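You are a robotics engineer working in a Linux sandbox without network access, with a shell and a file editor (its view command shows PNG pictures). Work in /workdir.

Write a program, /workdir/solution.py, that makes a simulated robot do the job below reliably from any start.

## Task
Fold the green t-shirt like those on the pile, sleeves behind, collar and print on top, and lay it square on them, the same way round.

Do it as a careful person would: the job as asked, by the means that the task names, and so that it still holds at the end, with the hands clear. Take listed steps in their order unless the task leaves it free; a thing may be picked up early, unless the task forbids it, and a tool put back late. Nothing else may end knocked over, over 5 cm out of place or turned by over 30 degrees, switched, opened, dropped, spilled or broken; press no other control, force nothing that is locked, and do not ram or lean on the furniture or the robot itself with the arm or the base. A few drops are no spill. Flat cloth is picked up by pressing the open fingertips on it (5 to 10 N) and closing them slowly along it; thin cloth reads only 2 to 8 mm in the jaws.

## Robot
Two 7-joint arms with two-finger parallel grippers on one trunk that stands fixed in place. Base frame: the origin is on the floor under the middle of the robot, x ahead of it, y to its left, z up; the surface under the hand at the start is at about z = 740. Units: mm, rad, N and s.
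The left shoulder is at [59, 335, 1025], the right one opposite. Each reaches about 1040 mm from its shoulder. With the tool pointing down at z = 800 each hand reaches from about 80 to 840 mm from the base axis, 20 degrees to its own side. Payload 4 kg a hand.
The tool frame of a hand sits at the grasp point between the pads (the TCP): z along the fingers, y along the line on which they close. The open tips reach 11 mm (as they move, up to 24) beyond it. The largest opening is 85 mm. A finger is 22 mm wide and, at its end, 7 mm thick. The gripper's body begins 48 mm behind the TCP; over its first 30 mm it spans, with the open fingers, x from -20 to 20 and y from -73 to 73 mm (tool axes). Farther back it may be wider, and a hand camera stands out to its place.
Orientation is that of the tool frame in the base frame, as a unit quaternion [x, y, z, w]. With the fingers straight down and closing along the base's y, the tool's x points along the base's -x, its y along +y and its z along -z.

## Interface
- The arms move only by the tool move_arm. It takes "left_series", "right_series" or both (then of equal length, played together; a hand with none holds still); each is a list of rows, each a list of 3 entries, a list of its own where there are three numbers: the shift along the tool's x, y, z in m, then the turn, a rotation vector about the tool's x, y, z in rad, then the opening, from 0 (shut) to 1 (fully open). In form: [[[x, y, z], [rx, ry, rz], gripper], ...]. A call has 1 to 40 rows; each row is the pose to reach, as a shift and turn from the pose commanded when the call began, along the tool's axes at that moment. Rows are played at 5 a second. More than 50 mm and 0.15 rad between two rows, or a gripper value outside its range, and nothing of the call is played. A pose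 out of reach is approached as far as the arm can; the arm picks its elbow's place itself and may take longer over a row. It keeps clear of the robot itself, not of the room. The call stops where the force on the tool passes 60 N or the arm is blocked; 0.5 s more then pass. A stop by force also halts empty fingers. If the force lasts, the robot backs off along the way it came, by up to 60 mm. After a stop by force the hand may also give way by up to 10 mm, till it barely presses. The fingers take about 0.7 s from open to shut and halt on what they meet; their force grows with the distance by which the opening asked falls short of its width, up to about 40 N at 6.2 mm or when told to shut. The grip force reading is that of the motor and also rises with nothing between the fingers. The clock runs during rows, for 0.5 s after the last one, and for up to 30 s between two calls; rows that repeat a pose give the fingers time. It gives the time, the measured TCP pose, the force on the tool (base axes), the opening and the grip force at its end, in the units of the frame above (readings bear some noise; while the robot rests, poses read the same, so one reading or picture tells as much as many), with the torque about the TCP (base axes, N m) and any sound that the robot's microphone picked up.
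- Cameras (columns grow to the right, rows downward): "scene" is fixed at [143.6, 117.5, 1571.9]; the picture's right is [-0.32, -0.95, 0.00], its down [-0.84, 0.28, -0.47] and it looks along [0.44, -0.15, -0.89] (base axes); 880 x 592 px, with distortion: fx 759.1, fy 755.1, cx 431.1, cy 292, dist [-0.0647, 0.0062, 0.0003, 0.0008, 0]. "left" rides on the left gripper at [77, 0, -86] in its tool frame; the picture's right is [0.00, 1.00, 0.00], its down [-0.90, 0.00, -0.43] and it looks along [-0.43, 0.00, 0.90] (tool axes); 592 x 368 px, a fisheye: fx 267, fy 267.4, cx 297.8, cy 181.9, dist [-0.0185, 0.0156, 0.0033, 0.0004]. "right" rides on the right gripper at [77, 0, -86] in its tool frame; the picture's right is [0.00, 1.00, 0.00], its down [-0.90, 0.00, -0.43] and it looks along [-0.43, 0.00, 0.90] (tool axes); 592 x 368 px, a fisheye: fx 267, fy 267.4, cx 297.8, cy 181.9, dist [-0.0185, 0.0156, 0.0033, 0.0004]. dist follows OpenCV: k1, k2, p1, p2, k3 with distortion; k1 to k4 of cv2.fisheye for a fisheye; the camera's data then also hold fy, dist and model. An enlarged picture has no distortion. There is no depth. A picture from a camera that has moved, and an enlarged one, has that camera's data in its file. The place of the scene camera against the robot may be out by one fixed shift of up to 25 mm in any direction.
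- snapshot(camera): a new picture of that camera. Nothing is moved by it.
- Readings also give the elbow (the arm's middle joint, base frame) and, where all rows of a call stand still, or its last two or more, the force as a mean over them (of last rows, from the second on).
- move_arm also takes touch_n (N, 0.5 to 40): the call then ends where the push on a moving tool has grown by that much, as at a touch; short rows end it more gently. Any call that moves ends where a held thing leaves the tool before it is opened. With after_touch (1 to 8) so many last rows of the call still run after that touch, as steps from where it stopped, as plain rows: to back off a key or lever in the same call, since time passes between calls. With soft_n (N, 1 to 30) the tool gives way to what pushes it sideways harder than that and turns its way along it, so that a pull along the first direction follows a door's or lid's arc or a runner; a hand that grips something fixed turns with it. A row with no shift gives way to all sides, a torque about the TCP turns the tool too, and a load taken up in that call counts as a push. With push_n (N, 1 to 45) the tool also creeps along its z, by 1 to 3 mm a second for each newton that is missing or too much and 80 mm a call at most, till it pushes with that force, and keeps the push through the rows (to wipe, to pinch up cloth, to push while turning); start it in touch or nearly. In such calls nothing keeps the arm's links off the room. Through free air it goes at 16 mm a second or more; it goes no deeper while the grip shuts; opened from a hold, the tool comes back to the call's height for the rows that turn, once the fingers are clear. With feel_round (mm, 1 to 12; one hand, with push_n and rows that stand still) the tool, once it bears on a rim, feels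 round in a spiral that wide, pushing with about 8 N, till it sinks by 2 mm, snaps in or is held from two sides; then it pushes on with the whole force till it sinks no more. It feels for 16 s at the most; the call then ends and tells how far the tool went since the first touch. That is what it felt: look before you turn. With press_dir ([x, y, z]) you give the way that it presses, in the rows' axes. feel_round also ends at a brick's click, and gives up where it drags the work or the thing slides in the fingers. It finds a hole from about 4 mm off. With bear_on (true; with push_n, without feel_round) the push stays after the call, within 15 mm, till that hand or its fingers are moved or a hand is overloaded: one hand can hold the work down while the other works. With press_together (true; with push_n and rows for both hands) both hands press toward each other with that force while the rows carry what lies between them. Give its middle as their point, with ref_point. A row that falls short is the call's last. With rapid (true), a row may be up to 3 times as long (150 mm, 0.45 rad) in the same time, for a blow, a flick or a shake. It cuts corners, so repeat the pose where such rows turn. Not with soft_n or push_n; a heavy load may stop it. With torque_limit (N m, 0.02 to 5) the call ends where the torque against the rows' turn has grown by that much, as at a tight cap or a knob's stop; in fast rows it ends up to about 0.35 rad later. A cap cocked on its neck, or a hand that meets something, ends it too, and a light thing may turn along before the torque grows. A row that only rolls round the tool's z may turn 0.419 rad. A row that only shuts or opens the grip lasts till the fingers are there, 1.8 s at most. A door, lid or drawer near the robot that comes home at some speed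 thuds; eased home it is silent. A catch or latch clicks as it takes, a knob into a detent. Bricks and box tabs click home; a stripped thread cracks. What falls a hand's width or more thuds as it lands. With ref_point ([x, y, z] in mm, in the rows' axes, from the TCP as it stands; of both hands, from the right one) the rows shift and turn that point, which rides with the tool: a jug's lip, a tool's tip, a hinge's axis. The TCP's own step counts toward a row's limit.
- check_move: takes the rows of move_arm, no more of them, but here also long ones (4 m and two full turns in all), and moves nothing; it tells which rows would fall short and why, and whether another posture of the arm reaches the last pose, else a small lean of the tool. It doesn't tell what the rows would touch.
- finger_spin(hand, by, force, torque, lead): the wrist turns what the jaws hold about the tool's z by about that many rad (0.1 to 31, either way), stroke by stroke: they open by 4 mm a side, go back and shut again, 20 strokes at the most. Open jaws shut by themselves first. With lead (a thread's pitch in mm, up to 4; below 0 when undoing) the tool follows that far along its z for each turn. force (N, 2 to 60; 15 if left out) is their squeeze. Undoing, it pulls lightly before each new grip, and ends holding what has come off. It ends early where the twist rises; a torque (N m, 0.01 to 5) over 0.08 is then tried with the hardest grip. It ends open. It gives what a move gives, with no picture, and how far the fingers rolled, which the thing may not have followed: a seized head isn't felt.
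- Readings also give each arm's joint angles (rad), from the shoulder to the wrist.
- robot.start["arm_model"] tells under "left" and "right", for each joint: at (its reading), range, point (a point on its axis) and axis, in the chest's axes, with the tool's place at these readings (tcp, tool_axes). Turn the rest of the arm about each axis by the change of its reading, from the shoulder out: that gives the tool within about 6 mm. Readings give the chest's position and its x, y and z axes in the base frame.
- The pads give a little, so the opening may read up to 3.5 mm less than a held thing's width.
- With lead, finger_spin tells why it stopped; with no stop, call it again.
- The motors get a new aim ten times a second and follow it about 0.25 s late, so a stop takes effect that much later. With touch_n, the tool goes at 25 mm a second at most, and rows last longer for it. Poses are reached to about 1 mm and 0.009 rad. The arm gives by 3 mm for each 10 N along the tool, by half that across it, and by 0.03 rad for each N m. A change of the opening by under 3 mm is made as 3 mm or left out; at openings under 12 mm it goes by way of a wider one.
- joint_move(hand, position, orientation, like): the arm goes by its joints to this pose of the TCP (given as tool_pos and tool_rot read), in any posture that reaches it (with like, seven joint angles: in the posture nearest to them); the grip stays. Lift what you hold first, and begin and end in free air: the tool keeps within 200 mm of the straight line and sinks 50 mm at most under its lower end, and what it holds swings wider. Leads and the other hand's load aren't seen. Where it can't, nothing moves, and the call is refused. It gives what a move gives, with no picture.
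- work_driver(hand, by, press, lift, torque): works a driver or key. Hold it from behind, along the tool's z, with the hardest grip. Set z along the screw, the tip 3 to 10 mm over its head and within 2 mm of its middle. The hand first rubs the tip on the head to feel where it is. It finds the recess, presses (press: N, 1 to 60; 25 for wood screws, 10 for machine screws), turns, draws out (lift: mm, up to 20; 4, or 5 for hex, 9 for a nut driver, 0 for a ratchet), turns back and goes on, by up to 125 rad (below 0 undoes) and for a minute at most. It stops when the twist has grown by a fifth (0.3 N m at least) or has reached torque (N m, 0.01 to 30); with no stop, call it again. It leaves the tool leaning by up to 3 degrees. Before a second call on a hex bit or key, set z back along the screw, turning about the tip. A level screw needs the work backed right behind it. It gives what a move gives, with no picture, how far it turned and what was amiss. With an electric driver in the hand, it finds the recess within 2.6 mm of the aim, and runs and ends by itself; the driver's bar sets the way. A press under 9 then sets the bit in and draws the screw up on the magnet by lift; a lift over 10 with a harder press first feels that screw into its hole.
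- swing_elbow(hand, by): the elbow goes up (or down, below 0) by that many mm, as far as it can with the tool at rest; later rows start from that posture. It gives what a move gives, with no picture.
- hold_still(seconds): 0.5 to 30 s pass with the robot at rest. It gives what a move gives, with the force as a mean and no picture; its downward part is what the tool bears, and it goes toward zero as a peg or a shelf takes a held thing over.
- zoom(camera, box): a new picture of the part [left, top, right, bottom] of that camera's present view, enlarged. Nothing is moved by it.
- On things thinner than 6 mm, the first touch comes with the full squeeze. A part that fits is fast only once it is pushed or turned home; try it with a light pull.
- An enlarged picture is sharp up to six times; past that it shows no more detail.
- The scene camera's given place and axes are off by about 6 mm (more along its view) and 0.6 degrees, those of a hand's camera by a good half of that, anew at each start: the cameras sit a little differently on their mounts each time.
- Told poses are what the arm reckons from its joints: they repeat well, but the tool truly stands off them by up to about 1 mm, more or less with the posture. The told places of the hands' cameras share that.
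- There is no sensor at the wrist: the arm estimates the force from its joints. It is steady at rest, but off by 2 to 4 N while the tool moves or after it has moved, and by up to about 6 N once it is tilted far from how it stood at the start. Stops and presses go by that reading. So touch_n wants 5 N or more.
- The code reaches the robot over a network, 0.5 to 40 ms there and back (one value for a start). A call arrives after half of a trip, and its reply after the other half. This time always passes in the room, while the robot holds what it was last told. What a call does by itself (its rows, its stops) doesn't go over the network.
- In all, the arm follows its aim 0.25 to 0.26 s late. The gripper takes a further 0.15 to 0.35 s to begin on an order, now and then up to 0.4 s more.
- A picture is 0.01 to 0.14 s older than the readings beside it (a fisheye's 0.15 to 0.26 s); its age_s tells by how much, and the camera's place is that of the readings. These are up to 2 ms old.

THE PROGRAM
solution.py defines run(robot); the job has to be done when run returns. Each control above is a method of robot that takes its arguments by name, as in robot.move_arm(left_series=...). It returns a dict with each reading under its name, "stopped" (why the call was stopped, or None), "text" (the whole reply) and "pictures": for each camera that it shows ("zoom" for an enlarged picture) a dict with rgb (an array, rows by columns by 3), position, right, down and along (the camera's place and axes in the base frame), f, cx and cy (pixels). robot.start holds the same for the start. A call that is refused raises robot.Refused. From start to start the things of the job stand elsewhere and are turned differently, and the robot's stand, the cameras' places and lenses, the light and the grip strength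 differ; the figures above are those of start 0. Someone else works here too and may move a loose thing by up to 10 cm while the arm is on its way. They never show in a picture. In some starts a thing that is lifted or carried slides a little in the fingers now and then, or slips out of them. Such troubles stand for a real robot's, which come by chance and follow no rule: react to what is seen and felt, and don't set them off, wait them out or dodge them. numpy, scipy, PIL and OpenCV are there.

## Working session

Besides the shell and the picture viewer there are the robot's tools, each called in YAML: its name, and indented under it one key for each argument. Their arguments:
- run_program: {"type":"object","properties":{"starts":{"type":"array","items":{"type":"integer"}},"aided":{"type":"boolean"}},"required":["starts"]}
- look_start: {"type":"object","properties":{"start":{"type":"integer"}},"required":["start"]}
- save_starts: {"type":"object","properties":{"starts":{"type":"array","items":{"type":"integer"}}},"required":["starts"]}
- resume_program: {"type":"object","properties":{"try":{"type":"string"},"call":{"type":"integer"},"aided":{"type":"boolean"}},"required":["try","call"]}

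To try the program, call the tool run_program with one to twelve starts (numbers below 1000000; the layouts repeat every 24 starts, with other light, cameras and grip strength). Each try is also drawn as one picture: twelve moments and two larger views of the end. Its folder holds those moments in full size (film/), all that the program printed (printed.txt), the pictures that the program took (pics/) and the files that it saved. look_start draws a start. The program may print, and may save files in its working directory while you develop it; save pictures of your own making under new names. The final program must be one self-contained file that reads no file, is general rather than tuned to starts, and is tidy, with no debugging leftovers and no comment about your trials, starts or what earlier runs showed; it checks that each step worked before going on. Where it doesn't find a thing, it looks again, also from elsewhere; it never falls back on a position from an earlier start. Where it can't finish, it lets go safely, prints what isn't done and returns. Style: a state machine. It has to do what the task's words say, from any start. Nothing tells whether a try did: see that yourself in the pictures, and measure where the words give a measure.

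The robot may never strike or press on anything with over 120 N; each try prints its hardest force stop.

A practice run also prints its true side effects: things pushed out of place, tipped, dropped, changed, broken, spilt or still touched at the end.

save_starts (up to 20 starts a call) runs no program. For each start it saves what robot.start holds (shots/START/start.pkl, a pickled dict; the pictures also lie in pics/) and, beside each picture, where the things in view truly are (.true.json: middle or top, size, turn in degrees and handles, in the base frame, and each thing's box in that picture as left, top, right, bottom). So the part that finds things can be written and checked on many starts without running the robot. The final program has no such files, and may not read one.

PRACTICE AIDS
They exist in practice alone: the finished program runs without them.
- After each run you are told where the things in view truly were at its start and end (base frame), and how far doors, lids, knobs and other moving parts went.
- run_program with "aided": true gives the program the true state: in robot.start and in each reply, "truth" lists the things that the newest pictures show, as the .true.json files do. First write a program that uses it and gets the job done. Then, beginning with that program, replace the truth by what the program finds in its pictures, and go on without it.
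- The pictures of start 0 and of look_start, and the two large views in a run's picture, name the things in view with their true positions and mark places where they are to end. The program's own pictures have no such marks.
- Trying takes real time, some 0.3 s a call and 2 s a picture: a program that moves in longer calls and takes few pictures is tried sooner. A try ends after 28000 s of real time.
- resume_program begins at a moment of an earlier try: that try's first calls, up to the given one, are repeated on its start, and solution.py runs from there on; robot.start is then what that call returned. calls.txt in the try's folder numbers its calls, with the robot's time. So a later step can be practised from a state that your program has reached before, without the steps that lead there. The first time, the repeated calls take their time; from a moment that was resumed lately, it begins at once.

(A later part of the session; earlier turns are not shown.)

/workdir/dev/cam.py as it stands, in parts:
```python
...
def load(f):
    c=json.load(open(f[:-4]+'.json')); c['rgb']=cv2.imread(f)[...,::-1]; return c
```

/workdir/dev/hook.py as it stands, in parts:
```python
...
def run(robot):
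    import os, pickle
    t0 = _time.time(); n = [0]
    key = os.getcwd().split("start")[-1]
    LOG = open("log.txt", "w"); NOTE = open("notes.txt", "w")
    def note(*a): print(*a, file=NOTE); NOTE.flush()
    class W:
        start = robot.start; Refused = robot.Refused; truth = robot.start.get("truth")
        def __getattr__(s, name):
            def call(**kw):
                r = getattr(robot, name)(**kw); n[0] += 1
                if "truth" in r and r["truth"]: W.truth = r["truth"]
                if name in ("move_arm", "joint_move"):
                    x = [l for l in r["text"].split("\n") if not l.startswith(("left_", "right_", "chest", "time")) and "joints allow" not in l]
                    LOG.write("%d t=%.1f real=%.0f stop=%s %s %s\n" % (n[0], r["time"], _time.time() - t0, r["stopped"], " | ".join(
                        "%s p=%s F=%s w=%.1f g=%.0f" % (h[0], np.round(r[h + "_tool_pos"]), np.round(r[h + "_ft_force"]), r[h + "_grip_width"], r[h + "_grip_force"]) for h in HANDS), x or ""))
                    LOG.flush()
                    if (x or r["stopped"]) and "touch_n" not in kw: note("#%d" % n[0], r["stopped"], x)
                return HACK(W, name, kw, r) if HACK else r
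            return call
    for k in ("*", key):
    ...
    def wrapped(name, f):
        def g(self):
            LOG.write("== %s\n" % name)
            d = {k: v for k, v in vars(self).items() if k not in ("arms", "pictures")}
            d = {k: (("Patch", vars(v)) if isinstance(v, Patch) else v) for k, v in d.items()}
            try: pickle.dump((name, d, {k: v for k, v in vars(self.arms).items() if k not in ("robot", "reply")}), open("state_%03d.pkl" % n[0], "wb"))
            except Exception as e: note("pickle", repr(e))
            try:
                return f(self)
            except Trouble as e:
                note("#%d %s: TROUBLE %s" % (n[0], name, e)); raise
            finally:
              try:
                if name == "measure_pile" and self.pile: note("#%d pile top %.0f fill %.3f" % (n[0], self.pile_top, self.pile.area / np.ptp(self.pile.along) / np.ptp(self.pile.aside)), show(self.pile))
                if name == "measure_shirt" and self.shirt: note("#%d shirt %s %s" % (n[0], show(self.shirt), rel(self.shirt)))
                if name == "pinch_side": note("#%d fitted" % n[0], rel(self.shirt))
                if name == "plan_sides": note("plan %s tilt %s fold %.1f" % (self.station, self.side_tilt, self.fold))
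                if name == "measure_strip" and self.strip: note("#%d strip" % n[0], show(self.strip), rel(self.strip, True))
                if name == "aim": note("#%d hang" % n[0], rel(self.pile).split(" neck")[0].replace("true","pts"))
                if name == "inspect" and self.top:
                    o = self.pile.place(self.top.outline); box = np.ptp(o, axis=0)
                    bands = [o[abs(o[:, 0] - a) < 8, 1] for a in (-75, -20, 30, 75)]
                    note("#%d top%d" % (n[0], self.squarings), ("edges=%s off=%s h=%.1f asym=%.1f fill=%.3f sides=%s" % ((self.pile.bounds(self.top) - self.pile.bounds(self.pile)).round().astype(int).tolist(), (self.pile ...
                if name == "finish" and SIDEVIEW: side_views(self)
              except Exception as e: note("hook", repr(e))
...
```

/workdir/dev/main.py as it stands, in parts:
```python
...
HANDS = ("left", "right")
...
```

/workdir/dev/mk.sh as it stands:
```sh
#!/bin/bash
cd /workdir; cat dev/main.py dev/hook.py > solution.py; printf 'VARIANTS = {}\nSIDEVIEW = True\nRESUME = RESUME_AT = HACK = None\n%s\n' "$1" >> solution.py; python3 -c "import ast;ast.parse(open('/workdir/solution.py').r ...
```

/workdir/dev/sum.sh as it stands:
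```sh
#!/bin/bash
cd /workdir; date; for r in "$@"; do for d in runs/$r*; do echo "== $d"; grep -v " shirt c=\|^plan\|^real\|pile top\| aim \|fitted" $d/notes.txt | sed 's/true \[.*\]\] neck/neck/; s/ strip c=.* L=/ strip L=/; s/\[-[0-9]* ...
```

```bash
cd /workdir; python3 - <<'E'
import pickle,numpy as np
s=pickle.load(open('/workdir/shots/19/start.pkl','rb'))
for h in ('left','right'):
    m=s['arm_model'][h]
    for k,v in m.items(): print(h,k,np.round(np.array(v,float),3).tolist() if not isinstance(v,str) else v)
    print(s[h+'_joint angles'])
print(s['text'][:1500])
for k in range(24):
    s=pickle.load(open('/workdir/shots/%d/start.pkl'%k,'rb'))
    print(k,np.round(s['left_joint angles'],2),np.round(s['right_joint angles'],2))
E
grep -h "^plan\|^#[0-9]* [A-Za-z]* \[" runs/02[0-2]*/notes.txt | cut -c1-200 | sort | uniq -c | sort -rn | head -50
```

```text
left at [-0.188, 0.511, -0.733, 1.501, 0.35, 1.264, 2.555]
left range [[-3.054, 3.054], [-2.199, 2.199], [-3.054, 3.054], [0.035, 2.531], [-3.054, 3.054], [-2.042, 2.042], [-3.054, 3.054]]
left point [[60.0, 330.0, -128.4], [59.0, 335.3, 0.0], [158.8, 360.8, 183.6], [257.0, 374.7, 369.2], [419.7, 259.3, 308.5], [503.7, 203.2, 276.6], [503.7, 203.0, 109.2]]
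left axis [[0.0, 0.0, -1.0], [-0.187, 0.982, 0.0], [0.48, 0.092, 0.872], [0.434, 0.839, -0.327], [0.794, -0.528, -0.301], [0.554, 0.833, -0.0], [0.0, -0.0, -1.0]]
left slides [0.0, 0.0, 0.0, 0.0, 0.0, 0.0, 0.0]
left tcp [503.7, 203.0, -32.9]
left tool_axes [[-1.0, 0.0, -0.0], [0.0, 1.0, -0.0], [0.0, -0.0, -1.0]]
[-0.188, 0.51, -0.733, 1.501, 0.349, 1.265, 2.555]
right at [-0.248, 0.545, -0.868, 1.465, 0.42, 1.326, 2.492]
right range [[-3.054, 3.054], [-2.199, 2.199], [-3.054, 3.054], [0.035, 2.531], [-3.054, 3.054], [-2.042, 2.042], [-3.054, 3.054]]
right point [[60.0, -330.0, -128.4], [58.7, -335.2, 0.0], [162.8, -368.2, 179.9], [265.4, -390.0, 362.4], [423.4, -262.7, 314.4], [505.2, -200.4, 288.7], [505.1, -200.3, 121.2]]
right axis [[0.0, 0.0, 1.0], [0.246, 0.969, 0.0], [-0.502, 0.127, -0.855], [-0.474, 0.787, 0.395], [-0.773, -0.587, 0.242], [-0.605, 0.796, -0.0], [-0.0, 0.0, 1.0]]
right slides [0.0, 0.0, 0.0, 0.0, 0.0, 0.0, 0.0]
right tcp [505.2, -200.4, -20.8]
right tool_axes [[-1.0, 0.0, -0.0], [0.0, 1.0, -0.0], [0.0, -0.0, -1.0]]
[-0.248, 0.545, -0.867, 1.464, 0.421, 1.326, 2.492]
time: 0.0
left_tool_pos: [503.7, 202.9, 991.8]
left_tool_rot: [0.0, 1.0, 0.0, 0.0]
left_ft_force: [0.0, 0.0, 0.0]
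left_wrist_torque: [0.0, 0.0, 0.0]
left_grip_width: 85.2
left_grip_force: 0.1
left_joint angles: [-0.188, 0.51, -0.733, 1.501, 0.349, 1.265, 2.555]
left_elbow: [257.1, 375.0, 1394.0]
right_tool_pos: [505.2, -200.4, 1004.0]
right_tool_rot: [0.0, 1.0, 0.0, 0.0]
right_ft_force: [0.0, 0.0, 0.0]
right_wrist_torque: [0.0, 0.0, 0.0]
right_grip_width: 85.2
right_grip_force: 0.1
right_joint angles: [-0.248, 0.545, -0.867, 1.464, 0.421, 1.326, 2.492]
right_elbow: [264.9, -389.9, 1386.9]
chest position: [0.1, 0.0, 1024.7]
chest axes: [[1.0, 0.0, 0.0], [0.0, 1.0, 0.0], [0.0, 0.0, 1.0]]
0 [-0.19  0.43 -0.62  1.54  0.26  1.25  2.68] [-0.48  0.55 -1.18  1.41  0.51  1.51  2.46]
1 [-0.61  0.44 -1.11  1.5   0.4   1.44  2.63] [-0.25  0.56 -0.87  1.5   0.44  1.28  2.48]
2 [-0.12  0.47 -0.65  1.41  0.28  1.36  2.61] [-0.1   0.34 -0.77  1.44  0.23  1.46  2.47]
3 [-0.1   0.46 -0.55  1.53  0.25  1.22  2.66] [ 0.06  0.37 -0.64  1.42  0.22  1.42  2.44]
4 [-0.3   0.41 -0.71  1.56  0.28  1.28  2.69] [-0.26  0.55 -0.92  1.4   0.43  1.4   2.48]
5 [-0.45  0.44 -0.96  1.46  0.36  1.43  2.62] [-0.01  0.35 -0.7   1.4   0.23  1.47  2.46]
6 [ 0.85  0.23  1.05  1.59 -0.2   1.44 -2.92] [-0.04  0.56 -0.7   1.3   0.35  1.41  2.5 ]
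7 [ 0.51  0.52  0.82  1.5  -0.38  1.29 -2.8 ] [-0.12  0.33 -0.77  1.5   0.23  1.41  2.49]
8 [-0.49  0.68 -1.03  1.46  0.59  1.33  2.57] [ 0.22  0.62 -0.49  1.16  0.28  1.42  2.47]
9 [-0.62  0.44 -1.1   1.53  0.39  1.42  2.63] [-0.42  0.58 -1.05  1.55  0.52  1.31  2.44]
10 [-0.25  0.55 -0.88  1.45  0.43  1.34  2.48] [-0.53  0.38 -1.25  1.56  0.36  1.47  2.41]
11 [-0.11  0.52 -0.69  1.43  0.33  1.32  2.55] [-0.2   0.31 -0.84  1.48  0.23  1.45  2.5 ]
12 [-0.78  0.85 -1.46  1.51  0.84  1.52  2.46] [ 0.68  0.31 -0.1   1.49  0.03  1.34  2.36]
13 [ 0.62  0.54  1.04  1.38 -0.46  1.47 -2.74] [ 0.07  0.61 -0.6   1.35  0.34  1.29  2.47]
14 [ 0.59  0.55  1.06  1.62 -0.5   1.27 -2.58] [ 0.34  0.4  -0.34  1.34  0.13  1.43  2.47]
15 [-0.22  0.5  -0.79  1.46  0.36  1.32  2.55] [-0.48  0.55 -1.17  1.42  0.51  1.5   2.47]
16 [ 0.6   0.41  1.06  1.43 -0.36  1.5  -2.7 ] [ 0.34  0.38 -0.33  1.32  0.12  1.45  2.48]
17 [-0.62  0.55 -1.22  1.58  0.52  1.38  2.49] [ 0.24  0.44 -0.51  1.41  0.22  1.34  2.38]
18 [-0.1   0.38 -0.47  1.48  0.17  1.32  2.76] [-0.32  0.56 -0.98  1.47  0.47  1.36  2.46]
19 [-0.19  0.51 -0.73  1.5   0.35  1.26  2.56] [-0.25  0.55 -0.87  1.46  0.42  1.33  2.49]
20 [-0.12  0.46 -0.64  1.41  0.27  1.36  2.62] [-0.43  0.58 -1.14  1.46  0.53  1.44  2.43]
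21 [-0.64  0.46 -1.18  1.49  0.43  1.47  2.6 ] [-0.02  0.55 -0.64  1.38  0.33  1.32  2.51]
22 [-0.04  0.35 -0.38  1.43  0.13  1.39  2.8 ] [-0.07  0.52 -0.68  1.35  0.33  1.38  2.53]
23 [-0.54  0.5  -1.05  1.61  0.45  1.29  2.56] [-0.19  0.53 -0.83  1.38  0.39  1.4   2.51]
      3 plan (array([560.,  60.]), 0.75) tilt 0.5 fold 90.5
      2 plan (array([560.,  60.]), 0.75) tilt 0.5 fold 91.3
      2 plan (array([560.,  60.]), 0.75) tilt 0.5 fold 91.0
      1 plan (array([600.,  90.]), 0.6) tilt 0.5 fold 90.1
      1 plan (array([600.,  90.]), 0.6) tilt 0.5 fold 89.4
      1 plan (array([580.,  30.]), 0.6) tilt 0.5 fold 89.4
      1 plan (array([580.,  30.]), 0.6) tilt 0.5 fold 88.9
      1 plan (array([560.,  60.]), 0.75) tilt 0.5 fold 90.7
      1 plan (array([560.,  60.]), 0.75) tilt 0.5 fold 90.1
      1 plan (array([560.,  60.]), 0.75) tilt 0.5 fold 90.0
      1 plan (array([520.,   0.]), 0.9) tilt 0.0 fold 88.8
      1 plan (array([520.,   0.]), 0.75) tilt 0.0 fold 88.9
      1 plan (array([500., -30.]), 0.9) tilt 0.0 fold 90.8
      1 plan (array([500., -30.]), 0.9) tilt 0.0 fold 88.9
      1 plan (array([500.,  30.]), 0.9) tilt 0.0 fold 91.2
      1 plan (array([500.,  30.]), 0.9) tilt 0.0 fold 90.7
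      1 plan (array([500.,   0.]), 0.9) tilt 0.0 fold 88.3
      1 plan (array([500.,   0.]), 0.75) tilt 0.0 fold 90.1
      1 plan (array([500.,   0.]), 0.75) tilt 0.0 fold 89.9
      1 plan (array([500.,   0.]), 0.75) tilt 0.0 fold 89.7
      1 plan (array([500.,   0.]), 0.75) tilt 0.0 fold 89.1
      1 plan (array([500.,   0.]), 0.75) tilt 0.0 fold 88.0
      1 #54 None ['left hand out of reach, approached as far as the arm can: row 2 (row 2: joint 3, 7 at its end (1 is at the shoulder); short by 12.0 mm and 0.017 rad)']
      1 #53 None ['left hand out of reach, approached as far as the arm can: row 7 (row 7: joint 3, 7 at its end (1 is at the shoulder); short by 26.0 mm and 0.07 rad)']
      1 #43 aim [[9.0, -5.0], [-1.0, -4.0]]
      1 #43 aim [[1.0, -5.0], [0.0, -2.0]]
      1 #42 aim [[7.0, 2.0], [5.0, 1.0]]
      1 #42 aim [[7.0, 2.0], [0.0, -1.0]]
      1 #42 aim [[4.0, 4.0], [3.0, 2.0]]
      1 #42 aim [[-3.0, 7.0], [2.0, 0.0]]
      1 #40 aim [[-1.0, 4.0], [3.0, 1.0]]
      1 #39 aim [[2.0, 4.0], [3.0, 1.0]]
      1 #29 None ['right hand out of reach, approached as far as the arm can: row 15 (row 15: joint 4 at its end (1 is at the shoulder); short by 3.0 mm and 0.017 rad)']
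```

```bash
cd /workdir; python3 - <<'E'
h=open('dev/hook.py').read()
h=h.replace('''                    LOG.flush()
''','''                    LOG.flush()
                    JL.write("%d %s %s el %s %s\\n" % (n[0], *[np.round(r[h + "_joint angles"], 2).tolist() for h in HANDS], *[np.round(r[h + "_elbow"]).astype(int).tolist() for h in HANDS])); JL.flush()
''')
h=h.replace('''NOTE = open("notes.txt", "w")''','''NOTE = open("notes.txt", "w"); JL = open("joints.txt", "w")''')
h=h.replace('''            LOG.write("== %s\\n" % name)''','''            LOG.write("== %s\\n" % name); JL.write("== %s\\n" % name)''')
h=h.replace('if name in ("move_arm", "joint_move"):','if name in ("move_arm", "joint_move", "swing_elbow"):')
open('dev/hook.py','w').write(h)
E
dev/mk.sh 'SIDEVIEW=False'
```

```text
(no output)
```

run_program:
  starts: [2011,2012,2013,2014,2015,2016,2017,2018,2019,2020,2021,2022]

```text
start 2011: the program ran to its end; ended at 104 s after 58 calls; force stops 0; side effects: none; picture: runs/023_start2011/film.png
truly, at the start (base frame, mm): green t-shirt middle [519.0, 43.0, 742.0], its own corners (two of the hem, then the upper outer ends) [[307.0, 234.0, 742.0], [271.0, -97.0, 742.0], [606.0, -220.0, 743.0], [660.0, 282.0, 743.0]], the middle of its top edge [721.0, 21.0, 742.0], 100% lying open; folded green t-shirt middle [421.0, -449.0, 792.0], turned -90.0 degrees; folded green t-shirt middle [427.0, -455.0, 771.0], turned -89.0 degrees; folded green t-shirt middle [430.0, -451.0, 750.0], turned -91.0 degrees
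truly, at the end (base frame, mm): green t-shirt middle [521.0, -161.0, 774.0], its own corners (two of the hem, then the upper outer ends) [[507.0, -135.0, 742.0], [514.0, -204.0, 742.0], [527.0, -155.0, 746.0], [452.0, -87.0, 741.0]], the middle of its top edge [624.0, -167.0, 746.0], 19% lying open; folded green t-shirt middle [421.0, -449.0, 792.0], turned -90.0 degrees; folded green t-shirt middle [427.0, -455.0, 771.0], turned -89.0 degrees; folded green t-shirt middle [430.0, -451.0, 750.0], turned -91.0 degrees
The job is not done: a move ended early (out of reach).

start 2012: the program ran to its end; ended at 152 s after 85 calls; force stops 0; side effects: none; picture: runs/023_start2012/film.png
truly, at the start (base frame, mm): green t-shirt middle [505.0, 40.0, 742.0], its own corners (two of the hem, then the upper outer ends) [[240.0, 144.0, 742.0], [321.0, -179.0, 742.0], [678.0, -177.0, 743.0], [554.0, 313.0, 743.0]], the middle of its top edge [702.0, 90.0, 742.0], 100% lying open; folded green t-shirt middle [371.0, -399.0, 792.0], turned -90.0 degrees; folded green t-shirt middle [377.0, -405.0, 771.0], turned -89.0 degrees; folded green t-shirt middle [380.0, -400.0, 750.0], turned -91.0 degrees
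truly, at the end (base frame, mm): green t-shirt middle [362.0, -397.0, 815.0], its own corners (two of the hem, then the upper outer ends) [[446.0, -344.0, 806.0], [436.0, -407.0, 810.0], [436.0, -398.0, 815.0], [418.0, -417.0, 826.0]], the middle of its top edge [477.0, -402.0, 804.0], 29% lying open; folded green t-shirt middle [371.0, -399.0, 792.0], turned -90.0 degrees; folded green t-shirt middle [377.0, -405.0, 771.0], turned -89.0 degrees; folded green t-shirt middle [380.0, -400.0, 750.0], turned -91.0 degrees
The shirt is folded and lies square on the pile.

start 2013: the program ran to its end; ended at 168 s after 90 calls; force stops 0; side effects: none; picture: runs/023_start2013/film.png
truly, at the start (base frame, mm): green t-shirt middle [486.0, 81.0, 742.0], its own corners (two of the hem, then the upper outer ends) [[238.0, 222.0, 742.0], [274.0, -109.0, 742.0], [627.0, -158.0, 743.0], [573.0, 344.0, 743.0]], the middle of its top edge [688.0, 102.0, 742.0], 100% lying open; folded green t-shirt middle [371.0, -349.0, 792.0], turned -90.0 degrees; folded green t-shirt middle [377.0, -355.0, 771.0], turned -89.0 degrees; folded green t-shirt middle [380.0, -350.0, 750.0], turned -91.0 degrees; fusilli box middle [837.0, 530.0, 832.0], turned -99.0 degrees
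truly, at the end (base frame, mm): green t-shirt middle [360.0, -343.0, 815.0], its own corners (two of the hem, then the upper outer ends) [[461.0, -298.0, 804.0], [443.0, -352.0, 813.0], [415.0, -319.0, 817.0], [422.0, -367.0, 826.0]], the middle of its top edge [470.0, -350.0, 804.0], 28% lying open; folded green t-shirt middle [371.0, -347.0, 792.0], turned -90.0 degrees; folded green t-shirt middle [377.0, -353.0, 771.0], turned -89.0 degrees; folded green t-shirt middle [380.0, -349.0, 750.0], turned -91.0 degrees
The shirt is folded and lies square on the pile.

start 2014: the program ran to its end; ended at 151 s after 85 calls; force stops 0; side effects: none; picture: runs/023_start2014/film.png
truly, at the start (base frame, mm): green t-shirt middle [509.0, -11.0, 742.0], its own corners (two of the hem, then the upper outer ends) [[264.0, 135.0, 742.0], [292.0, -197.0, 742.0], [645.0, -253.0, 743.0], [602.0, 250.0, 743.0]], the middle of its top edge [711.0, 6.0, 742.0], 100% lying open; folded green t-shirt middle [421.0, -399.0, 792.0], turned -90.0 degrees; folded green t-shirt middle [427.0, -405.0, 771.0], turned -89.0 degrees; folded green t-shirt middle [430.0, -400.0, 750.0], turned -91.0 degrees
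truly, at the end (base frame, mm): green t-shirt middle [409.0, -400.0, 815.0], its own corners (two of the hem, then the upper outer ends) [[514.0, -360.0, 808.0], [504.0, -420.0, 811.0], [461.0, -380.0, 809.0], [453.0, -449.0, 821.0]], the middle of its top edge [519.0, -396.0, 804.0], 28% lying open; folded green t-shirt middle [421.0, -399.0, 792.0], turned -90.0 degrees; folded green t-shirt middle [427.0, -405.0, 771.0], turned -89.0 degrees; folded green t-shirt middle [430.0, -400.0, 750.0], turned -91.0 degrees
The shirt is folded and lies square on the pile.

start 2015: the program ran to its end; ended at 153 s after 86 calls; force stops 0; side effects: none; picture: runs/023_start2015/film.png
truly, at the start (base frame, mm): green t-shirt middle [482.0, 81.0, 742.0], its own corners (two of the hem, then the upper outer ends) [[273.0, 276.0, 742.0], [232.0, -55.0, 742.0], [564.0, -183.0, 743.0], [627.0, 317.0, 743.0]], the middle of its top edge [683.0, 56.0, 742.0], 100% lying open; folded green t-shirt middle [371.0, -399.0, 792.0], turned -90.0 degrees; folded green t-shirt middle [377.0, -405.0, 771.0], turned -89.0 degrees; folded green t-shirt middle [380.0, -400.0, 750.0], turned -91.0 degrees
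truly, at the end (base frame, mm): green t-shirt middle [365.0, -398.0, 815.0], its own corners (two of the hem, then the upper outer ends) [[468.0, -376.0, 812.0], [452.0, -440.0, 823.0], [415.0, -383.0, 815.0], [412.0, -448.0, 832.0]], the middle of its top edge [472.0, -399.0, 813.0], 27% lying open; folded green t-shirt middle [371.0, -399.0, 792.0], turned -90.0 degrees; folded green t-shirt middle [377.0, -405.0, 771.0], turned -89.0 degrees; folded green t-shirt middle [380.0, -400.0, 750.0], turned -91.0 degrees
The shirt is folded and lies square on the pile.

start 2016: the program ran to its end; ended at 149 s after 82 calls; force stops 0; side effects: none; picture: runs/023_start2016/film.png
truly, at the start (base frame, mm): green t-shirt middle [532.0, -47.0, 742.0], its own corners (two of the hem, then the upper outer ends) [[297.0, 115.0, 742.0], [304.0, -218.0, 742.0], [652.0, -296.0, 742.0], [642.0, 208.0, 743.0]], the middle of its top edge [735.0, -42.0, 742.0], 100% lying open; folded green t-shirt middle [421.0, -449.0, 792.0], turned -90.0 degrees; folded green t-shirt middle [427.0, -455.0, 771.0], turned -89.0 degrees; folded green t-shirt middle [430.0, -450.0, 750.0], turned -91.0 degrees
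truly, at the end (base frame, mm): green t-shirt middle [414.0, -449.0, 815.0], its own corners (two of the hem, then the upper outer ends) [[516.0, -408.0, 807.0], [512.0, -473.0, 810.0], [448.0, -431.0, 818.0], [456.0, -511.0, 823.0]], the middle of its top edge [526.0, -460.0, 804.0], 27% lying open; folded green t-shirt middle [421.0, -449.0, 792.0], turned -90.0 degrees; folded green t-shirt middle [427.0, -455.0, 771.0], turned -89.0 degrees; folded green t-shirt middle [430.0, -450.0, 750.0], turned -91.0 degrees
The shirt is folded and lies square on the pile.

start 2017: the program ran to its end; ended at 151 s after 85 calls; force stops 0; side effects: none; picture: runs/023_start2017/film.png
truly, at the start (base frame, mm): green t-shirt middle [513.0, 56.0, 742.0], its own corners (two of the hem, then the upper outer ends) [[284.0, 226.0, 742.0], [279.0, -107.0, 742.0], [624.0, -198.0, 743.0], [632.0, 307.0, 743.0]], the middle of its top edge [716.0, 53.0, 742.0], 100% lying open; folded green t-shirt middle [371.0, -399.0, 792.0], turned -90.0 degrees; folded green t-shirt middle [377.0, -405.0, 771.0], turned -89.0 degrees; folded green t-shirt middle [380.0, -400.0, 750.0], turned -91.0 degrees; fusilli box middle [837.0, 480.0, 832.0], turned -99.0 degrees
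truly, at the end (base frame, mm): green t-shirt middle [353.0, -394.0, 816.0], its own corners (two of the hem, then the upper outer ends) [[447.0, -345.0, 812.0], [420.0, -417.0, 813.0], [413.0, -378.0, 816.0], [415.0, -422.0, 830.0]], the middle of its top edge [471.0, -402.0, 804.0], 28% lying open; folded green t-shirt middle [371.0, -399.0, 792.0], turned -90.0 degrees
The shirt is folded and lies square on the pile.

start 2018: the program ran to its end; ended at 165 s after 89 calls; force stops 0; side effects: none; picture: runs/023_start2018/film.png
truly, at the start (base frame, mm): green t-shirt middle [544.0, 74.0, 742.0], its own corners (two of the hem, then the upper outer ends) [[297.0, 215.0, 742.0], [331.0, -116.0, 742.0], [684.0, -166.0, 743.0], [632.0, 336.0, 743.0]], the middle of its top edge [746.0, 94.0, 742.0], 100% lying open; folded green t-shirt middle [471.0, -399.0, 792.0], turned -90.0 degrees; folded green t-shirt middle [477.0, -405.0, 771.0], turned -89.0 degrees; folded green t-shirt middle [480.0, -401.0, 750.0], turned -91.0 degrees
truly, at the end (base frame, mm): green t-shirt middle [460.0, -395.0, 816.0], its own corners (two of the hem, then the upper outer ends) [[550.0, -373.0, 807.0], [526.0, -413.0, 811.0], [505.0, -377.0, 814.0], [519.0, -431.0, 829.0]], the middle of its top edge [576.0, -396.0, 804.0], 27% lying open; folded green t-shirt middle [471.0, -399.0, 792.0], turned -90.0 degrees; folded green t-shirt middle [477.0, -405.0, 771.0], turned -89.0 degrees; folded green t-shirt middle [480.0, -401.0, 750.0], turned -91.0 degrees
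The shirt is folded and lies square on the pile.

start 2019: the program ran to its end; ended at 146 s after 85 calls; force stops 0; side effects: none; picture: runs/023_start2019/film.png
truly, at the start (base frame, mm): green t-shirt middle [465.0, 83.0, 742.0], its own corners (two of the hem, then the upper outer ends) [[205.0, 201.0, 742.0], [271.0, -126.0, 742.0], [627.0, -141.0, 743.0], [528.0, 353.0, 743.0]], the middle of its top edge [664.0, 124.0, 742.0], 100% lying open; folded green t-shirt middle [371.0, -399.0, 792.0], turned -90.0 degrees; folded green t-shirt middle [377.0, -405.0, 771.0], turned -89.0 degrees; folded green t-shirt middle [380.0, -400.0, 750.0], turned -91.0 degrees
truly, at the end (base frame, mm): green t-shirt middle [364.0, -395.0, 815.0], its own corners (two of the hem, then the upper outer ends) [[464.0, -351.0, 808.0], [454.0, -419.0, 814.0], [405.0, -394.0, 811.0], [415.0, -440.0, 827.0]], the middle of its top edge [474.0, -391.0, 804.0], 27% lying open; folded green t-shirt middle [371.0, -399.0, 792.0], turned -90.0 degrees; folded green t-shirt middle [377.0, -405.0, 771.0], turned -89.0 degrees; folded green t-shirt middle [380.0, -400.0, 750.0], turned -91.0 degrees
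The shirt is folded and lies square on the pile.

start 2020: the program ran to its end; ended at 187 s after 107 calls; force stops 0; side effects: none; picture: runs/023_start2020/film.png
truly, at the start (base frame, mm): green t-shirt middle [516.0, 60.0, 742.0], its own corners (two of the hem, then the upper outer ends) [[295.0, 240.0, 742.0], [275.0, -92.0, 742.0], [615.0, -199.0, 743.0], [646.0, 305.0, 743.0]], the middle of its top edge [719.0, 48.0, 742.0], 100% lying open; folded green t-shirt middle [371.0, -399.0, 792.0], turned -90.0 degrees; folded green t-shirt middle [377.0, -405.0, 771.0], turned -89.0 degrees; folded green t-shirt middle [380.0, -400.0, 750.0], turned -91.0 degrees
truly, at the end (base frame, mm): green t-shirt middle [362.0, -399.0, 816.0], its own corners (two of the hem, then the upper outer ends) [[454.0, -377.0, 810.0], [457.0, -423.0, 811.0], [396.0, -401.0, 811.0], [407.0, -453.0, 824.0]], the middle of its top edge [472.0, -409.0, 804.0], 26% lying open; folded green t-shirt middle [371.0, -399.0, 792.0], turned -90.0 degrees; folded green t-shirt middle [377.0, -405.0, 771.0], turned -89.0 degrees; folded green t-shirt middle [380.0, -400.0, 750.0], turned -91.0 degrees
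The shirt is folded and lies square on the pile.

start 2021: the program ran to its end; ended at 148 s after 86 calls; force stops 0; side effects: none; picture: runs/023_start2021/film.png
truly, at the start (base frame, mm): green t-shirt middle [491.0, 35.0, 742.0], its own corners (two of the hem, then the upper outer ends) [[278.0, 224.0, 742.0], [243.0, -107.0, 742.0], [579.0, -228.0, 743.0], [632.0, 274.0, 743.0]], the middle of its top edge [693.0, 13.0, 742.0], 100% lying open; folded green t-shirt middle [371.0, -399.0, 792.0], turned -90.0 degrees; folded green t-shirt middle [377.0, -405.0, 771.0], turned -89.0 degrees; folded green t-shirt middle [380.0, -400.0, 750.0], turned -91.0 degrees
truly, at the end (base frame, mm): green t-shirt middle [365.0, -402.0, 815.0], its own corners (two of the hem, then the upper outer ends) [[478.0, -373.0, 810.0], [459.0, -448.0, 812.0], [419.0, -408.0, 822.0], [414.0, -442.0, 820.0]], the middle of its top edge [470.0, -395.0, 821.0], 28% lying open; folded green t-shirt middle [371.0, -399.0, 792.0], turned -90.0 degrees; folded green t-shirt middle [377.0, -405.0, 771.0], turned -89.0 degrees; folded green t-shirt middle [380.0, -400.0, 750.0], turned -91.0 degrees
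The shirt is folded and lies square on the pile.

start 2022: the program ran to its end; ended at 154 s after 86 calls; force stops 0; side effects: none; picture: runs/023_start2022/film.png
truly, at the start (base frame, mm): green t-shirt middle [545.0, 120.0, 742.0], its own corners (two of the hem, then the upper outer ends) [[334.0, 312.0, 742.0], [296.0, -18.0, 742.0], [630.0, -143.0, 743.0], [688.0, 358.0, 743.0]], the middle of its top edge [747.0, 97.0, 742.0], 100% lying open; folded green t-shirt middle [421.0, -349.0, 792.0], turned -90.0 degrees; folded green t-shirt middle [427.0, -355.0, 771.0], turned -89.0 degrees; folded green t-shirt middle [430.0, -350.0, 750.0], turned -91.0 degrees
truly, at the end (base frame, mm): green t-shirt middle [414.0, -347.0, 815.0], its own corners (two of the hem, then the upper outer ends) [[489.0, -334.0, 818.0], [500.0, -375.0, 820.0], [469.0, -313.0, 818.0], [473.0, -382.0, 827.0]], the middle of its top edge [527.0, -350.0, 804.0], 27% lying open; folded green t-shirt middle [421.0, -349.0, 792.0], turned -90.0 degrees; folded green t-shirt middle [427.0, -355.0, 771.0], turned -89.0 degrees; folded green t-shirt middle [430.0, -350.0, 750.0], turned -91.0 degrees
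The shirt is folded and lies square on the pile.
```

```bash
cd /workdir; dev/sum.sh 023 | grep -v "hang\|^#[23][0-9] strip"; cat runs/023_start2011/joints.txt | awk 'NR<200' | cut -c1-170 | grep -v "^3[2-9]"; python3 - <<'E'
import glob,re,numpy as np
lim=np.array([3.054,2.199,3.054,2.531,3.054,2.042,3.054])
for d in sorted(glob.glob('/workdir/runs/023*')):
    st=None; worst={}
    for l in open(d+'/joints.txt'):
        if l.startswith('=='): st=l.split()[1]; continue
        a=[np.array(eval(x)) for x in re.findall(r'\[.*?\]',l)[:2]]
        for h,q in zip('lr',a):
            m=lim-abs(q); m[3]=min(m[3],q[3]-0.035)
            for j in range(7):
                if m[j]<0.3 and m[j]<worst.get((h,j+1),(9,))[0]: worst[(h,j+1)]=(round(float(m[j]),2),st,l.split()[0])
    print(d[-4:],worst)
E
```

```text
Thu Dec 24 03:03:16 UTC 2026
== runs/023_start2011
#45 strip L=428 asym=3.3 emb=[110,3] sides=[[-86,90],[-89,88],[-90,88],[-88,87],[-77,88]] 
#53 None ['left hand out of reach, approached as far as the arm can: row 7 (row 7: joint 3, 7 at its end (1 is at the shoulder); short by 26.0 mm and 0.07 rad)']
#53 carry: TROUBLE a move ended early (out of reach)
#54 None ['left hand out of reach, approached as far as the arm can: row 2 (row 2: joint 3, 7 at its end (1 is at the shoulder); short by 12.0 mm and 0.017 rad)']
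#54 set_down: TROUBLE a move ended early (out of reach)
== runs/023_start2012
#45 strip L=454 asym=2.2 emb=[113,0] sides=[[-96,96],[-100,99],[-101,100],[-100,99],[-94,101]] 
#64 top0 edges=[0,-10,7,12] off=[10,-5] h=1.1 asym=2.6 fill=0.872 sides=[[-96,95],[-97,99],[-102,105],[-103,104]] 
#85 top1 edges=[0,-7,5,9] off=[13,-8] h=0.9 asym=2.6 fill=0.888 sides=[[-95,96],[-91,96],[-97,102],[-100,103]] 
== runs/023_start2013
#46 strip L=442 asym=2.5 emb=[114,-1] sides=[[-93,93],[-95,94],[-95,94],[-92,90],[-87,92]] 
#65 top0 edges=[0,-13,-2,5] off=[3,-11] h=-1.0 asym=3.2 fill=0.864 sides=[[-91,88],[-97,86],[-104,95],[-94,97]] 
#90 top1 edges=[-2,-3,-3,11] off=[3,-5] h=-0.0 asym=2.7 fill=0.884 sides=[[-88,93],[-92,94],[-95,101],[-86,101]] 
== runs/023_start2014
#45 strip L=432 asym=2.4 emb=[111,2] sides=[[-90,92],[-93,92],[-93,92],[-91,90],[-86,91]] 
#64 top0 edges=[-2,-13,1,2] off=[4,-6] h=0.6 asym=2.2 fill=0.887 sides=[[-93,84],[-98,86],[-102,90],[-99,93]] 
#85 top1 edges=[-3,-7,-1,2] off=[2,-3] h=1.3 asym=1.5 fill=0.892 sides=[[-92,86],[-95,87],[-97,92],[-92,92]] 
== runs/023_start2015
#46 strip L=432 asym=4.0 emb=[109,3] sides=[[-85,91],[-89,87],[-90,86],[-89,86],[-81,88]] 
#65 top0 edges=[3,-3,8,3] off=[0,1] h=0.1 asym=2.7 fill=0.868 sides=[[-81,82],[-88,85],[-92,90],[-86,91]] 
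#86 top1 edges=[2,1,2,1] off=[-1,-2] h=0.0 asym=2.3 fill=0.893 sides=[[-83,83],[-87,85],[-89,88],[-82,90]] 
== runs/023_start2016
#42 strip L=423 asym=3.6 emb=[110,3] sides=[[-84,89],[-86,85],[-88,85],[-84,84],[-78,87]] 
#61 top0 edges=[5,-4,7,-4] off=[8,-5] h=-0.7 asym=2.2 fill=0.898 sides=[[-84,82],[-87,83],[-91,84],[-86,81]] 
#82 top1 edges=[4,-2,6,-6] off=[9,-7] h=-1.0 asym=1.9 fill=0.911 sides=[[-84,82],[-86,80],[-89,81],[-86,81]] 
== runs/023_start2017
#45 strip L=435 asym=2.7 emb=[114,-2] sides=[[-93,97],[-94,93],[-96,92],[-92,92],[-86,91]] 
#64 top0 edges=[-7,1,-1,9] off=[8,-6] h=2.3 asym=3.7 fill=0.882 sides=[[-88,90],[-86,93],[-85,99],[-81,98]] 
#85 top1 edges=[-10,3,2,6] off=[8,-5] h=0.3 asym=3.7 fill=0.894 sides=[[-85,91],[-86,93],[-87,98],[-80,96]] 
== runs/023_start2018
#45 strip L=433 asym=2.8 emb=[112,2] sides=[[-88,90],[-90,90],[-92,91],[-89,89],[-78,89]] 
#64 top0 edges=[-2,-1,3,4] off=[5,-8] h=-0.3 asym=3.9 fill=0.872 sides=[[-86,85],[-88,86],[-89,92],[-82,94]] 
#89 top1 edges=[-2,3,3,7] off=[9,-3] h=0.7 asym=2.7 fill=0.895 sides=[[-85,88],[-85,90],[-85,96],[-81,97]] 
== runs/023_start2019
#45 strip L=435 asym=2.4 emb=[110,5] sides=[[-89,92],[-90,89],[-92,90],[-91,89],[-85,89]] 
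#64 top0 edges=[2,-2,9,7] off=[9,0] h=0.9 asym=2.7 fill=0.860 sides=[[-83,83],[-90,89],[-92,94],[-88,96]] 
#85 top1 edges=[1,0,3,7] off=[8,3] h=1.3 asym=2.0 fill=0.877 sides=[[-83,85],[-89,90],[-90,96],[-86,93]] 
== runs/023_start2020
#42 strip L=433 asym=3.1 emb=[113,2] sides=[[-88,93],[-90,89],[-91,88],[-88,87],[-83,89]] 
#61 top0 edges=[4,-6,3,-8] off=[7,-7] h=-2.1 asym=1.6 fill=0.901 sides=[[-86,80],[-92,80],[-95,81],[-94,82]] 
#82 top1 edges=[3,-5,3,-7] off=[8,-12] h=-2.0 asym=1.9 fill=0.897 sides=[[-86,83],[-91,80],[-93,82],[-93,82]] 
#107 top2 edges=[3,-1,4,-4] off=[9,-7] h=-0.8 asym=2.0 fill=0.904 sides=[[-87,86],[-89,84],[-89,84],[-86,83]] 
== runs/023_start2021
#42 strip L=423 asym=3.2 emb=[106,10] sides=[[-91,92],[-92,92],[-94,91],[-92,90],[-88,94]] 
#61 top0 edges=[7,-15,5,8] off=[-2,9] h=-1.0 asym=2.7 fill=0.866 sides=[[-85,85],[-97,89],[-101,95],[-100,96]] 
#86 top1 edges=[4,-14,1,3] off=[-4,3] h=-2.0 asym=2.9 fill=0.878 sides=[[-89,85],[-96,85],[-102,90],[-95,91]] 
== runs/023_start2022
#42 strip L=449 asym=3.6 emb=[114,-5] sides=[[-85,88],[-89,89],[-92,89],[-89,88],[-81,93]] 
#61 top0 edges=[2,-11,9,-2] off=[4,-12] h=-1.9 asym=2.8 fill=0.854 sides=[[-82,85],[-93,84],[-101,88],[-102,90]] 
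#86 top1 edges=[1,-2,4,3] off=[7,-2] h=0.0 asym=1.8 fill=0.895 sides=[[-86,88],[-90,90],[-93,95],[-92,95]] 
== prepare
== search
== measure_pile
1 [-0.16, 0.45, -0.62, 1.52, 0.27, 1.25, 2.64] [-1.03, 0.4, -0.55, 1.48, 0.02, 1.42, 2.06] el [238, 366, 1405] [138, -471, 1414]
4 [-0.16, 0.45, -0.62, 1.52, 0.27, 1.25, 2.64] [-0.99, 0.36, -0.57, 1.54, 0.0, 1.39, 2.02] el [238, 366, 1404] [133, -454, 1420]
7 [-0.16, 0.45, -0.62, 1.52, 0.27, 1.25, 2.65] [-0.74, 0.32, -0.55, 1.9, 0.2, 0.97, 1.69] el [238, 366, 1405] [152, -423, 1425]
8 [-0.16, 0.45, -0.62, 1.52, 0.27, 1.25, 2.64] [-0.63, 0.54, -0.43, 2.05, 0.36, 0.63, 1.53] el [238, 366, 1405] [229, -461, 1387]
9 [-0.16, 0.46, -0.62, 1.52, 0.27, 1.25, 2.64] [-0.74, 0.32, -0.55, 1.9, 0.2, 0.97, 1.68] el [238, 366, 1404] [151, -423, 1425]
10 [-0.16, 0.45, -0.62, 1.52, 0.27, 1.25, 2.64] [-0.98, 0.36, -0.56, 1.55, 0.0, 1.38, 2.03] el [238, 366, 1405] [134, -453, 1420]
== measure_shirt
13 [0.6, 0.28, -0.14, 1.08, 0.17, 1.61, -0.63] [-0.55, 0.21, -0.34, 1.65, 0.07, 1.29, 0.19] el [160, 268, 1429] [131, -380, 1436]
== plan_sides
== pinch_side
16 [0.29, 1.18, -0.09, 0.71, 0.09, 1.26, -0.23] [0.84, 0.92, -0.42, 1.41, 0.43, 0.9, -1.5] el [434, 225, 1186] [286, -85, 1282]
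20 [0.3, 1.19, -0.09, 0.72, 0.08, 1.24, -0.26] [0.84, 0.92, -0.42, 1.45, 0.44, 0.86, -1.5] el [435, 221, 1182] [287, -87, 1282]
21 [0.3, 1.2, -0.09, 0.72, 0.08, 1.22, -0.26] [0.84, 0.93, -0.41, 1.45, 0.44, 0.84, -1.5] el [436, 221, 1179] [288, -84, 1279]
22 [0.3, 1.19, -0.08, 0.73, 0.08, 1.22, -0.26] [0.85, 0.92, -0.4, 1.46, 0.44, 0.84, -1.51] el [435, 220, 1182] [285, -84, 1281]
== fold_sides
23 [0.19, 0.34, 0.01, 1.28, -0.12, 1.31, -1.06] [0.35, 0.1, -0.64, 1.59, 0.31, 1.5, -0.12] el [197, 309, 1422] [99, -323, 1444]
24 [-0.37, 0.84, -0.58, 2.14, -0.16, -0.23, -0.68] [1.08, 0.75, -0.23, 2.16, 1.07, 0.84, -1.34] el [347, 448, 1308] [201, -80, 1333]
25 [-0.37, 0.84, -0.58, 2.14, -0.16, -0.23, -0.68] [1.07, 0.75, -0.23, 2.16, 1.07, 0.84, -1.33] el [347, 448, 1309] [201, -82, 1334]
26 [-0.52, 0.53, -0.7, 2.15, -0.2, 0.07, -0.72] [1.04, 0.5, -0.35, 2.08, 0.8, 1.08, -1.04] el [240, 440, 1389] [165, -162, 1396]
== measure_strip
27 [-0.58, 0.39, -0.74, 2.07, -0.24, 0.28, -0.74] [1.01, 0.37, -0.39, 2.0, 0.71, 1.22, -0.88] el [188, 421, 1415] [145, -206, 1418]
28 [-0.57, -0.23, -0.93, 2.31, -0.42, 0.71, 0.59] [0.07, 0.92, -1.06, 0.95, 0.56, 1.61, 1.61] el [-28, 283, 1434] [393, -315, 1282]
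== crease_hem
31 [-1.92, -0.57, -2.96, 2.34, -0.4, -0.44, 0.01] [-0.46, 1.23, -1.15, 1.4, 0.43, 1.38, 1.86] el [121, 111, 1379] [409, -515, 1171]
40 [-1.9, -0.76, -2.68, 2.41, 0.18, -0.65, -0.51] [-0.33, 1.32, -1.09, 1.25, 0.45, 1.37, 1.88] el [137, 48, 1328] [442, -469, 1133]
41 [-1.85, -0.59, -2.63, 2.39, 0.21, -0.48, -0.5] [-0.34, 1.26, -1.12, 1.24, 0.4, 1.43, 1.87] el [108, 98, 1373] [433, -471, 1159]
== measure_strip
42 [-1.8, -0.39, -2.6, 2.34, 0.25, -0.23, -0.48] [-0.34, 1.18, -1.16, 1.2, 0.35, 1.52, 1.84] el [81, 168, 1413] [421, -466, 1193]
43 [-2.14, 0.14, -2.71, 2.33, 0.04, 0.63, 0.09] [0.04, 0.9, -1.04, 1.0, 0.53, 1.58, 1.6] el [16, 366, 1442] [386, -324, 1290]
== pinch_middle
46 [-2.11, -0.87, -2.49, 2.3, -2.51, 0.8, 2.43] [-0.07, 1.4, -1.07, 0.96, 0.43, 1.41, 1.85] el [213, 44, 1293] [472, -367, 1101]
50 [-2.11, -0.92, -2.48, 2.3, -2.54, 0.85, 2.43] [-0.06, 1.42, -1.06, 0.96, 0.43, 1.4, 1.85] el [218, 33, 1279] [473, -366, 1095]
51 [-2.09, -0.91, -2.47, 2.31, -2.54, 0.85, 2.42] [-0.07, 1.41, -1.06, 0.96, 0.43, 1.4, 1.86] el [213, 31, 1280] [473, -367, 1096]
== carry
52 [-2.37, -0.07, -3.06, 2.08, -2.53, -0.24, 2.68] [-0.11, 1.09, -1.26, 0.78, 0.19, 1.73, 1.8] el [68, 297, 1445] [427, -381, 1224]
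53 [-2.23, -0.32, -3.06, 1.79, -2.71, -0.2, 3.05] [-0.82, 0.99, -1.39, 1.3, 0.12, 1.4, 1.87] el [126, 215, 1424] [291, -591, 1261]
== give_up
== set_down
54 [-2.26, -0.26, -3.04, 1.88, -2.7, -0.15, 3.06] [-0.75, 0.98, -1.4, 1.34, 0.13, 1.32, 1.81] el [115, 235, 1431] [305, -574, 1265]
55 [-2.26, -0.26, -3.04, 1.88, -2.7, -0.15, 3.06] [-0.75, 0.98, -1.4, 1.34, 0.13, 1.32, 1.81] el [115, 235, 1431] [305, -574, 1265]
56 [-2.26, -0.26, -3.04, 1.88, -2.7, -0.15, 3.06] [-0.75, 0.98, -1.4, 1.34, 0.13, 1.32, 1.81] el [115, 235, 1431] [305, -574, 1265]
57 [-2.26, -0.26, -3.04, 1.88, -2.7, -0.15, 3.06] [-0.76, 0.98, -1.4, 1.35, 0.12, 1.31, 1.81] el [115, 235, 1431] [303, -574, 1266]
58 [-2.26, -0.26, -3.04, 1.88, -2.7, -0.15, 3.06] [-0.75, 0.98, -1.4, 1.34, 0.13, 1.32, 1.81] el [115, 235, 1431] [305, -573, 1265]
2011 {('l', 4): (0.12, 'crease_hem', '40'), ('l', 3): (-0.01, 'carry', '52'), ('l', 7): (-0.01, 'set_down', '54')}
2012 {('l', 7): (0.27, 'measure_pile', '1'), ('l', 4): (0.03, 'crease_hem', '40'), ('r', 6): (0.29, 'carry', '52'), ('l', 6): (0.26, 'inspect', '62')}
2013 {('r', 4): (0.24, 'lay', '60'), ('l', 5): (0.13, 'inspect', '88'), ('r', 6): (0.28, 'measure_strip', '29'), ('l', 4): (0.01, 'crease_hem', '35')}
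2014 {('l', 7): (0.28, 'measure_pile', '1'), ('l', 4): (0.04, 'crease_hem', '38'), ('l', 3): (0.08, 'crease_hem', '31')}
2015 {('l', 4): (0.09, 'crease_hem', '36')}
2016 {('l', 4): (0.2, 'crease_hem', '37'), ('r', 6): (0.18, 'carry', '49')}
2017 {('r', 4): (0.28, 'measure_pile', '8'), ('l', 4): (0.06, 'crease_hem', '40'), ('r', 6): (0.27, 'carry', '52')}
2018 {('l', 4): (0.09, 'crease_hem', '38'), ('r', 6): (0.26, 'carry', '52')}
2019 {('r', 4): (0.29, 'measure_pile', '8'), ('l', 4): (0.04, 'crease_hem', '37')}
2020 {('l', 4): (0.06, 'crease_hem', '37')}
2021 {('l', 7): (0.27, 'measure_pile', '1'), ('l', 4): (0.05, 'crease_hem', '34')}
2022 {('l', 5): (0.11, 'inspect', '58'), ('l', 4): (0.03, 'crease_hem', '29')}
```

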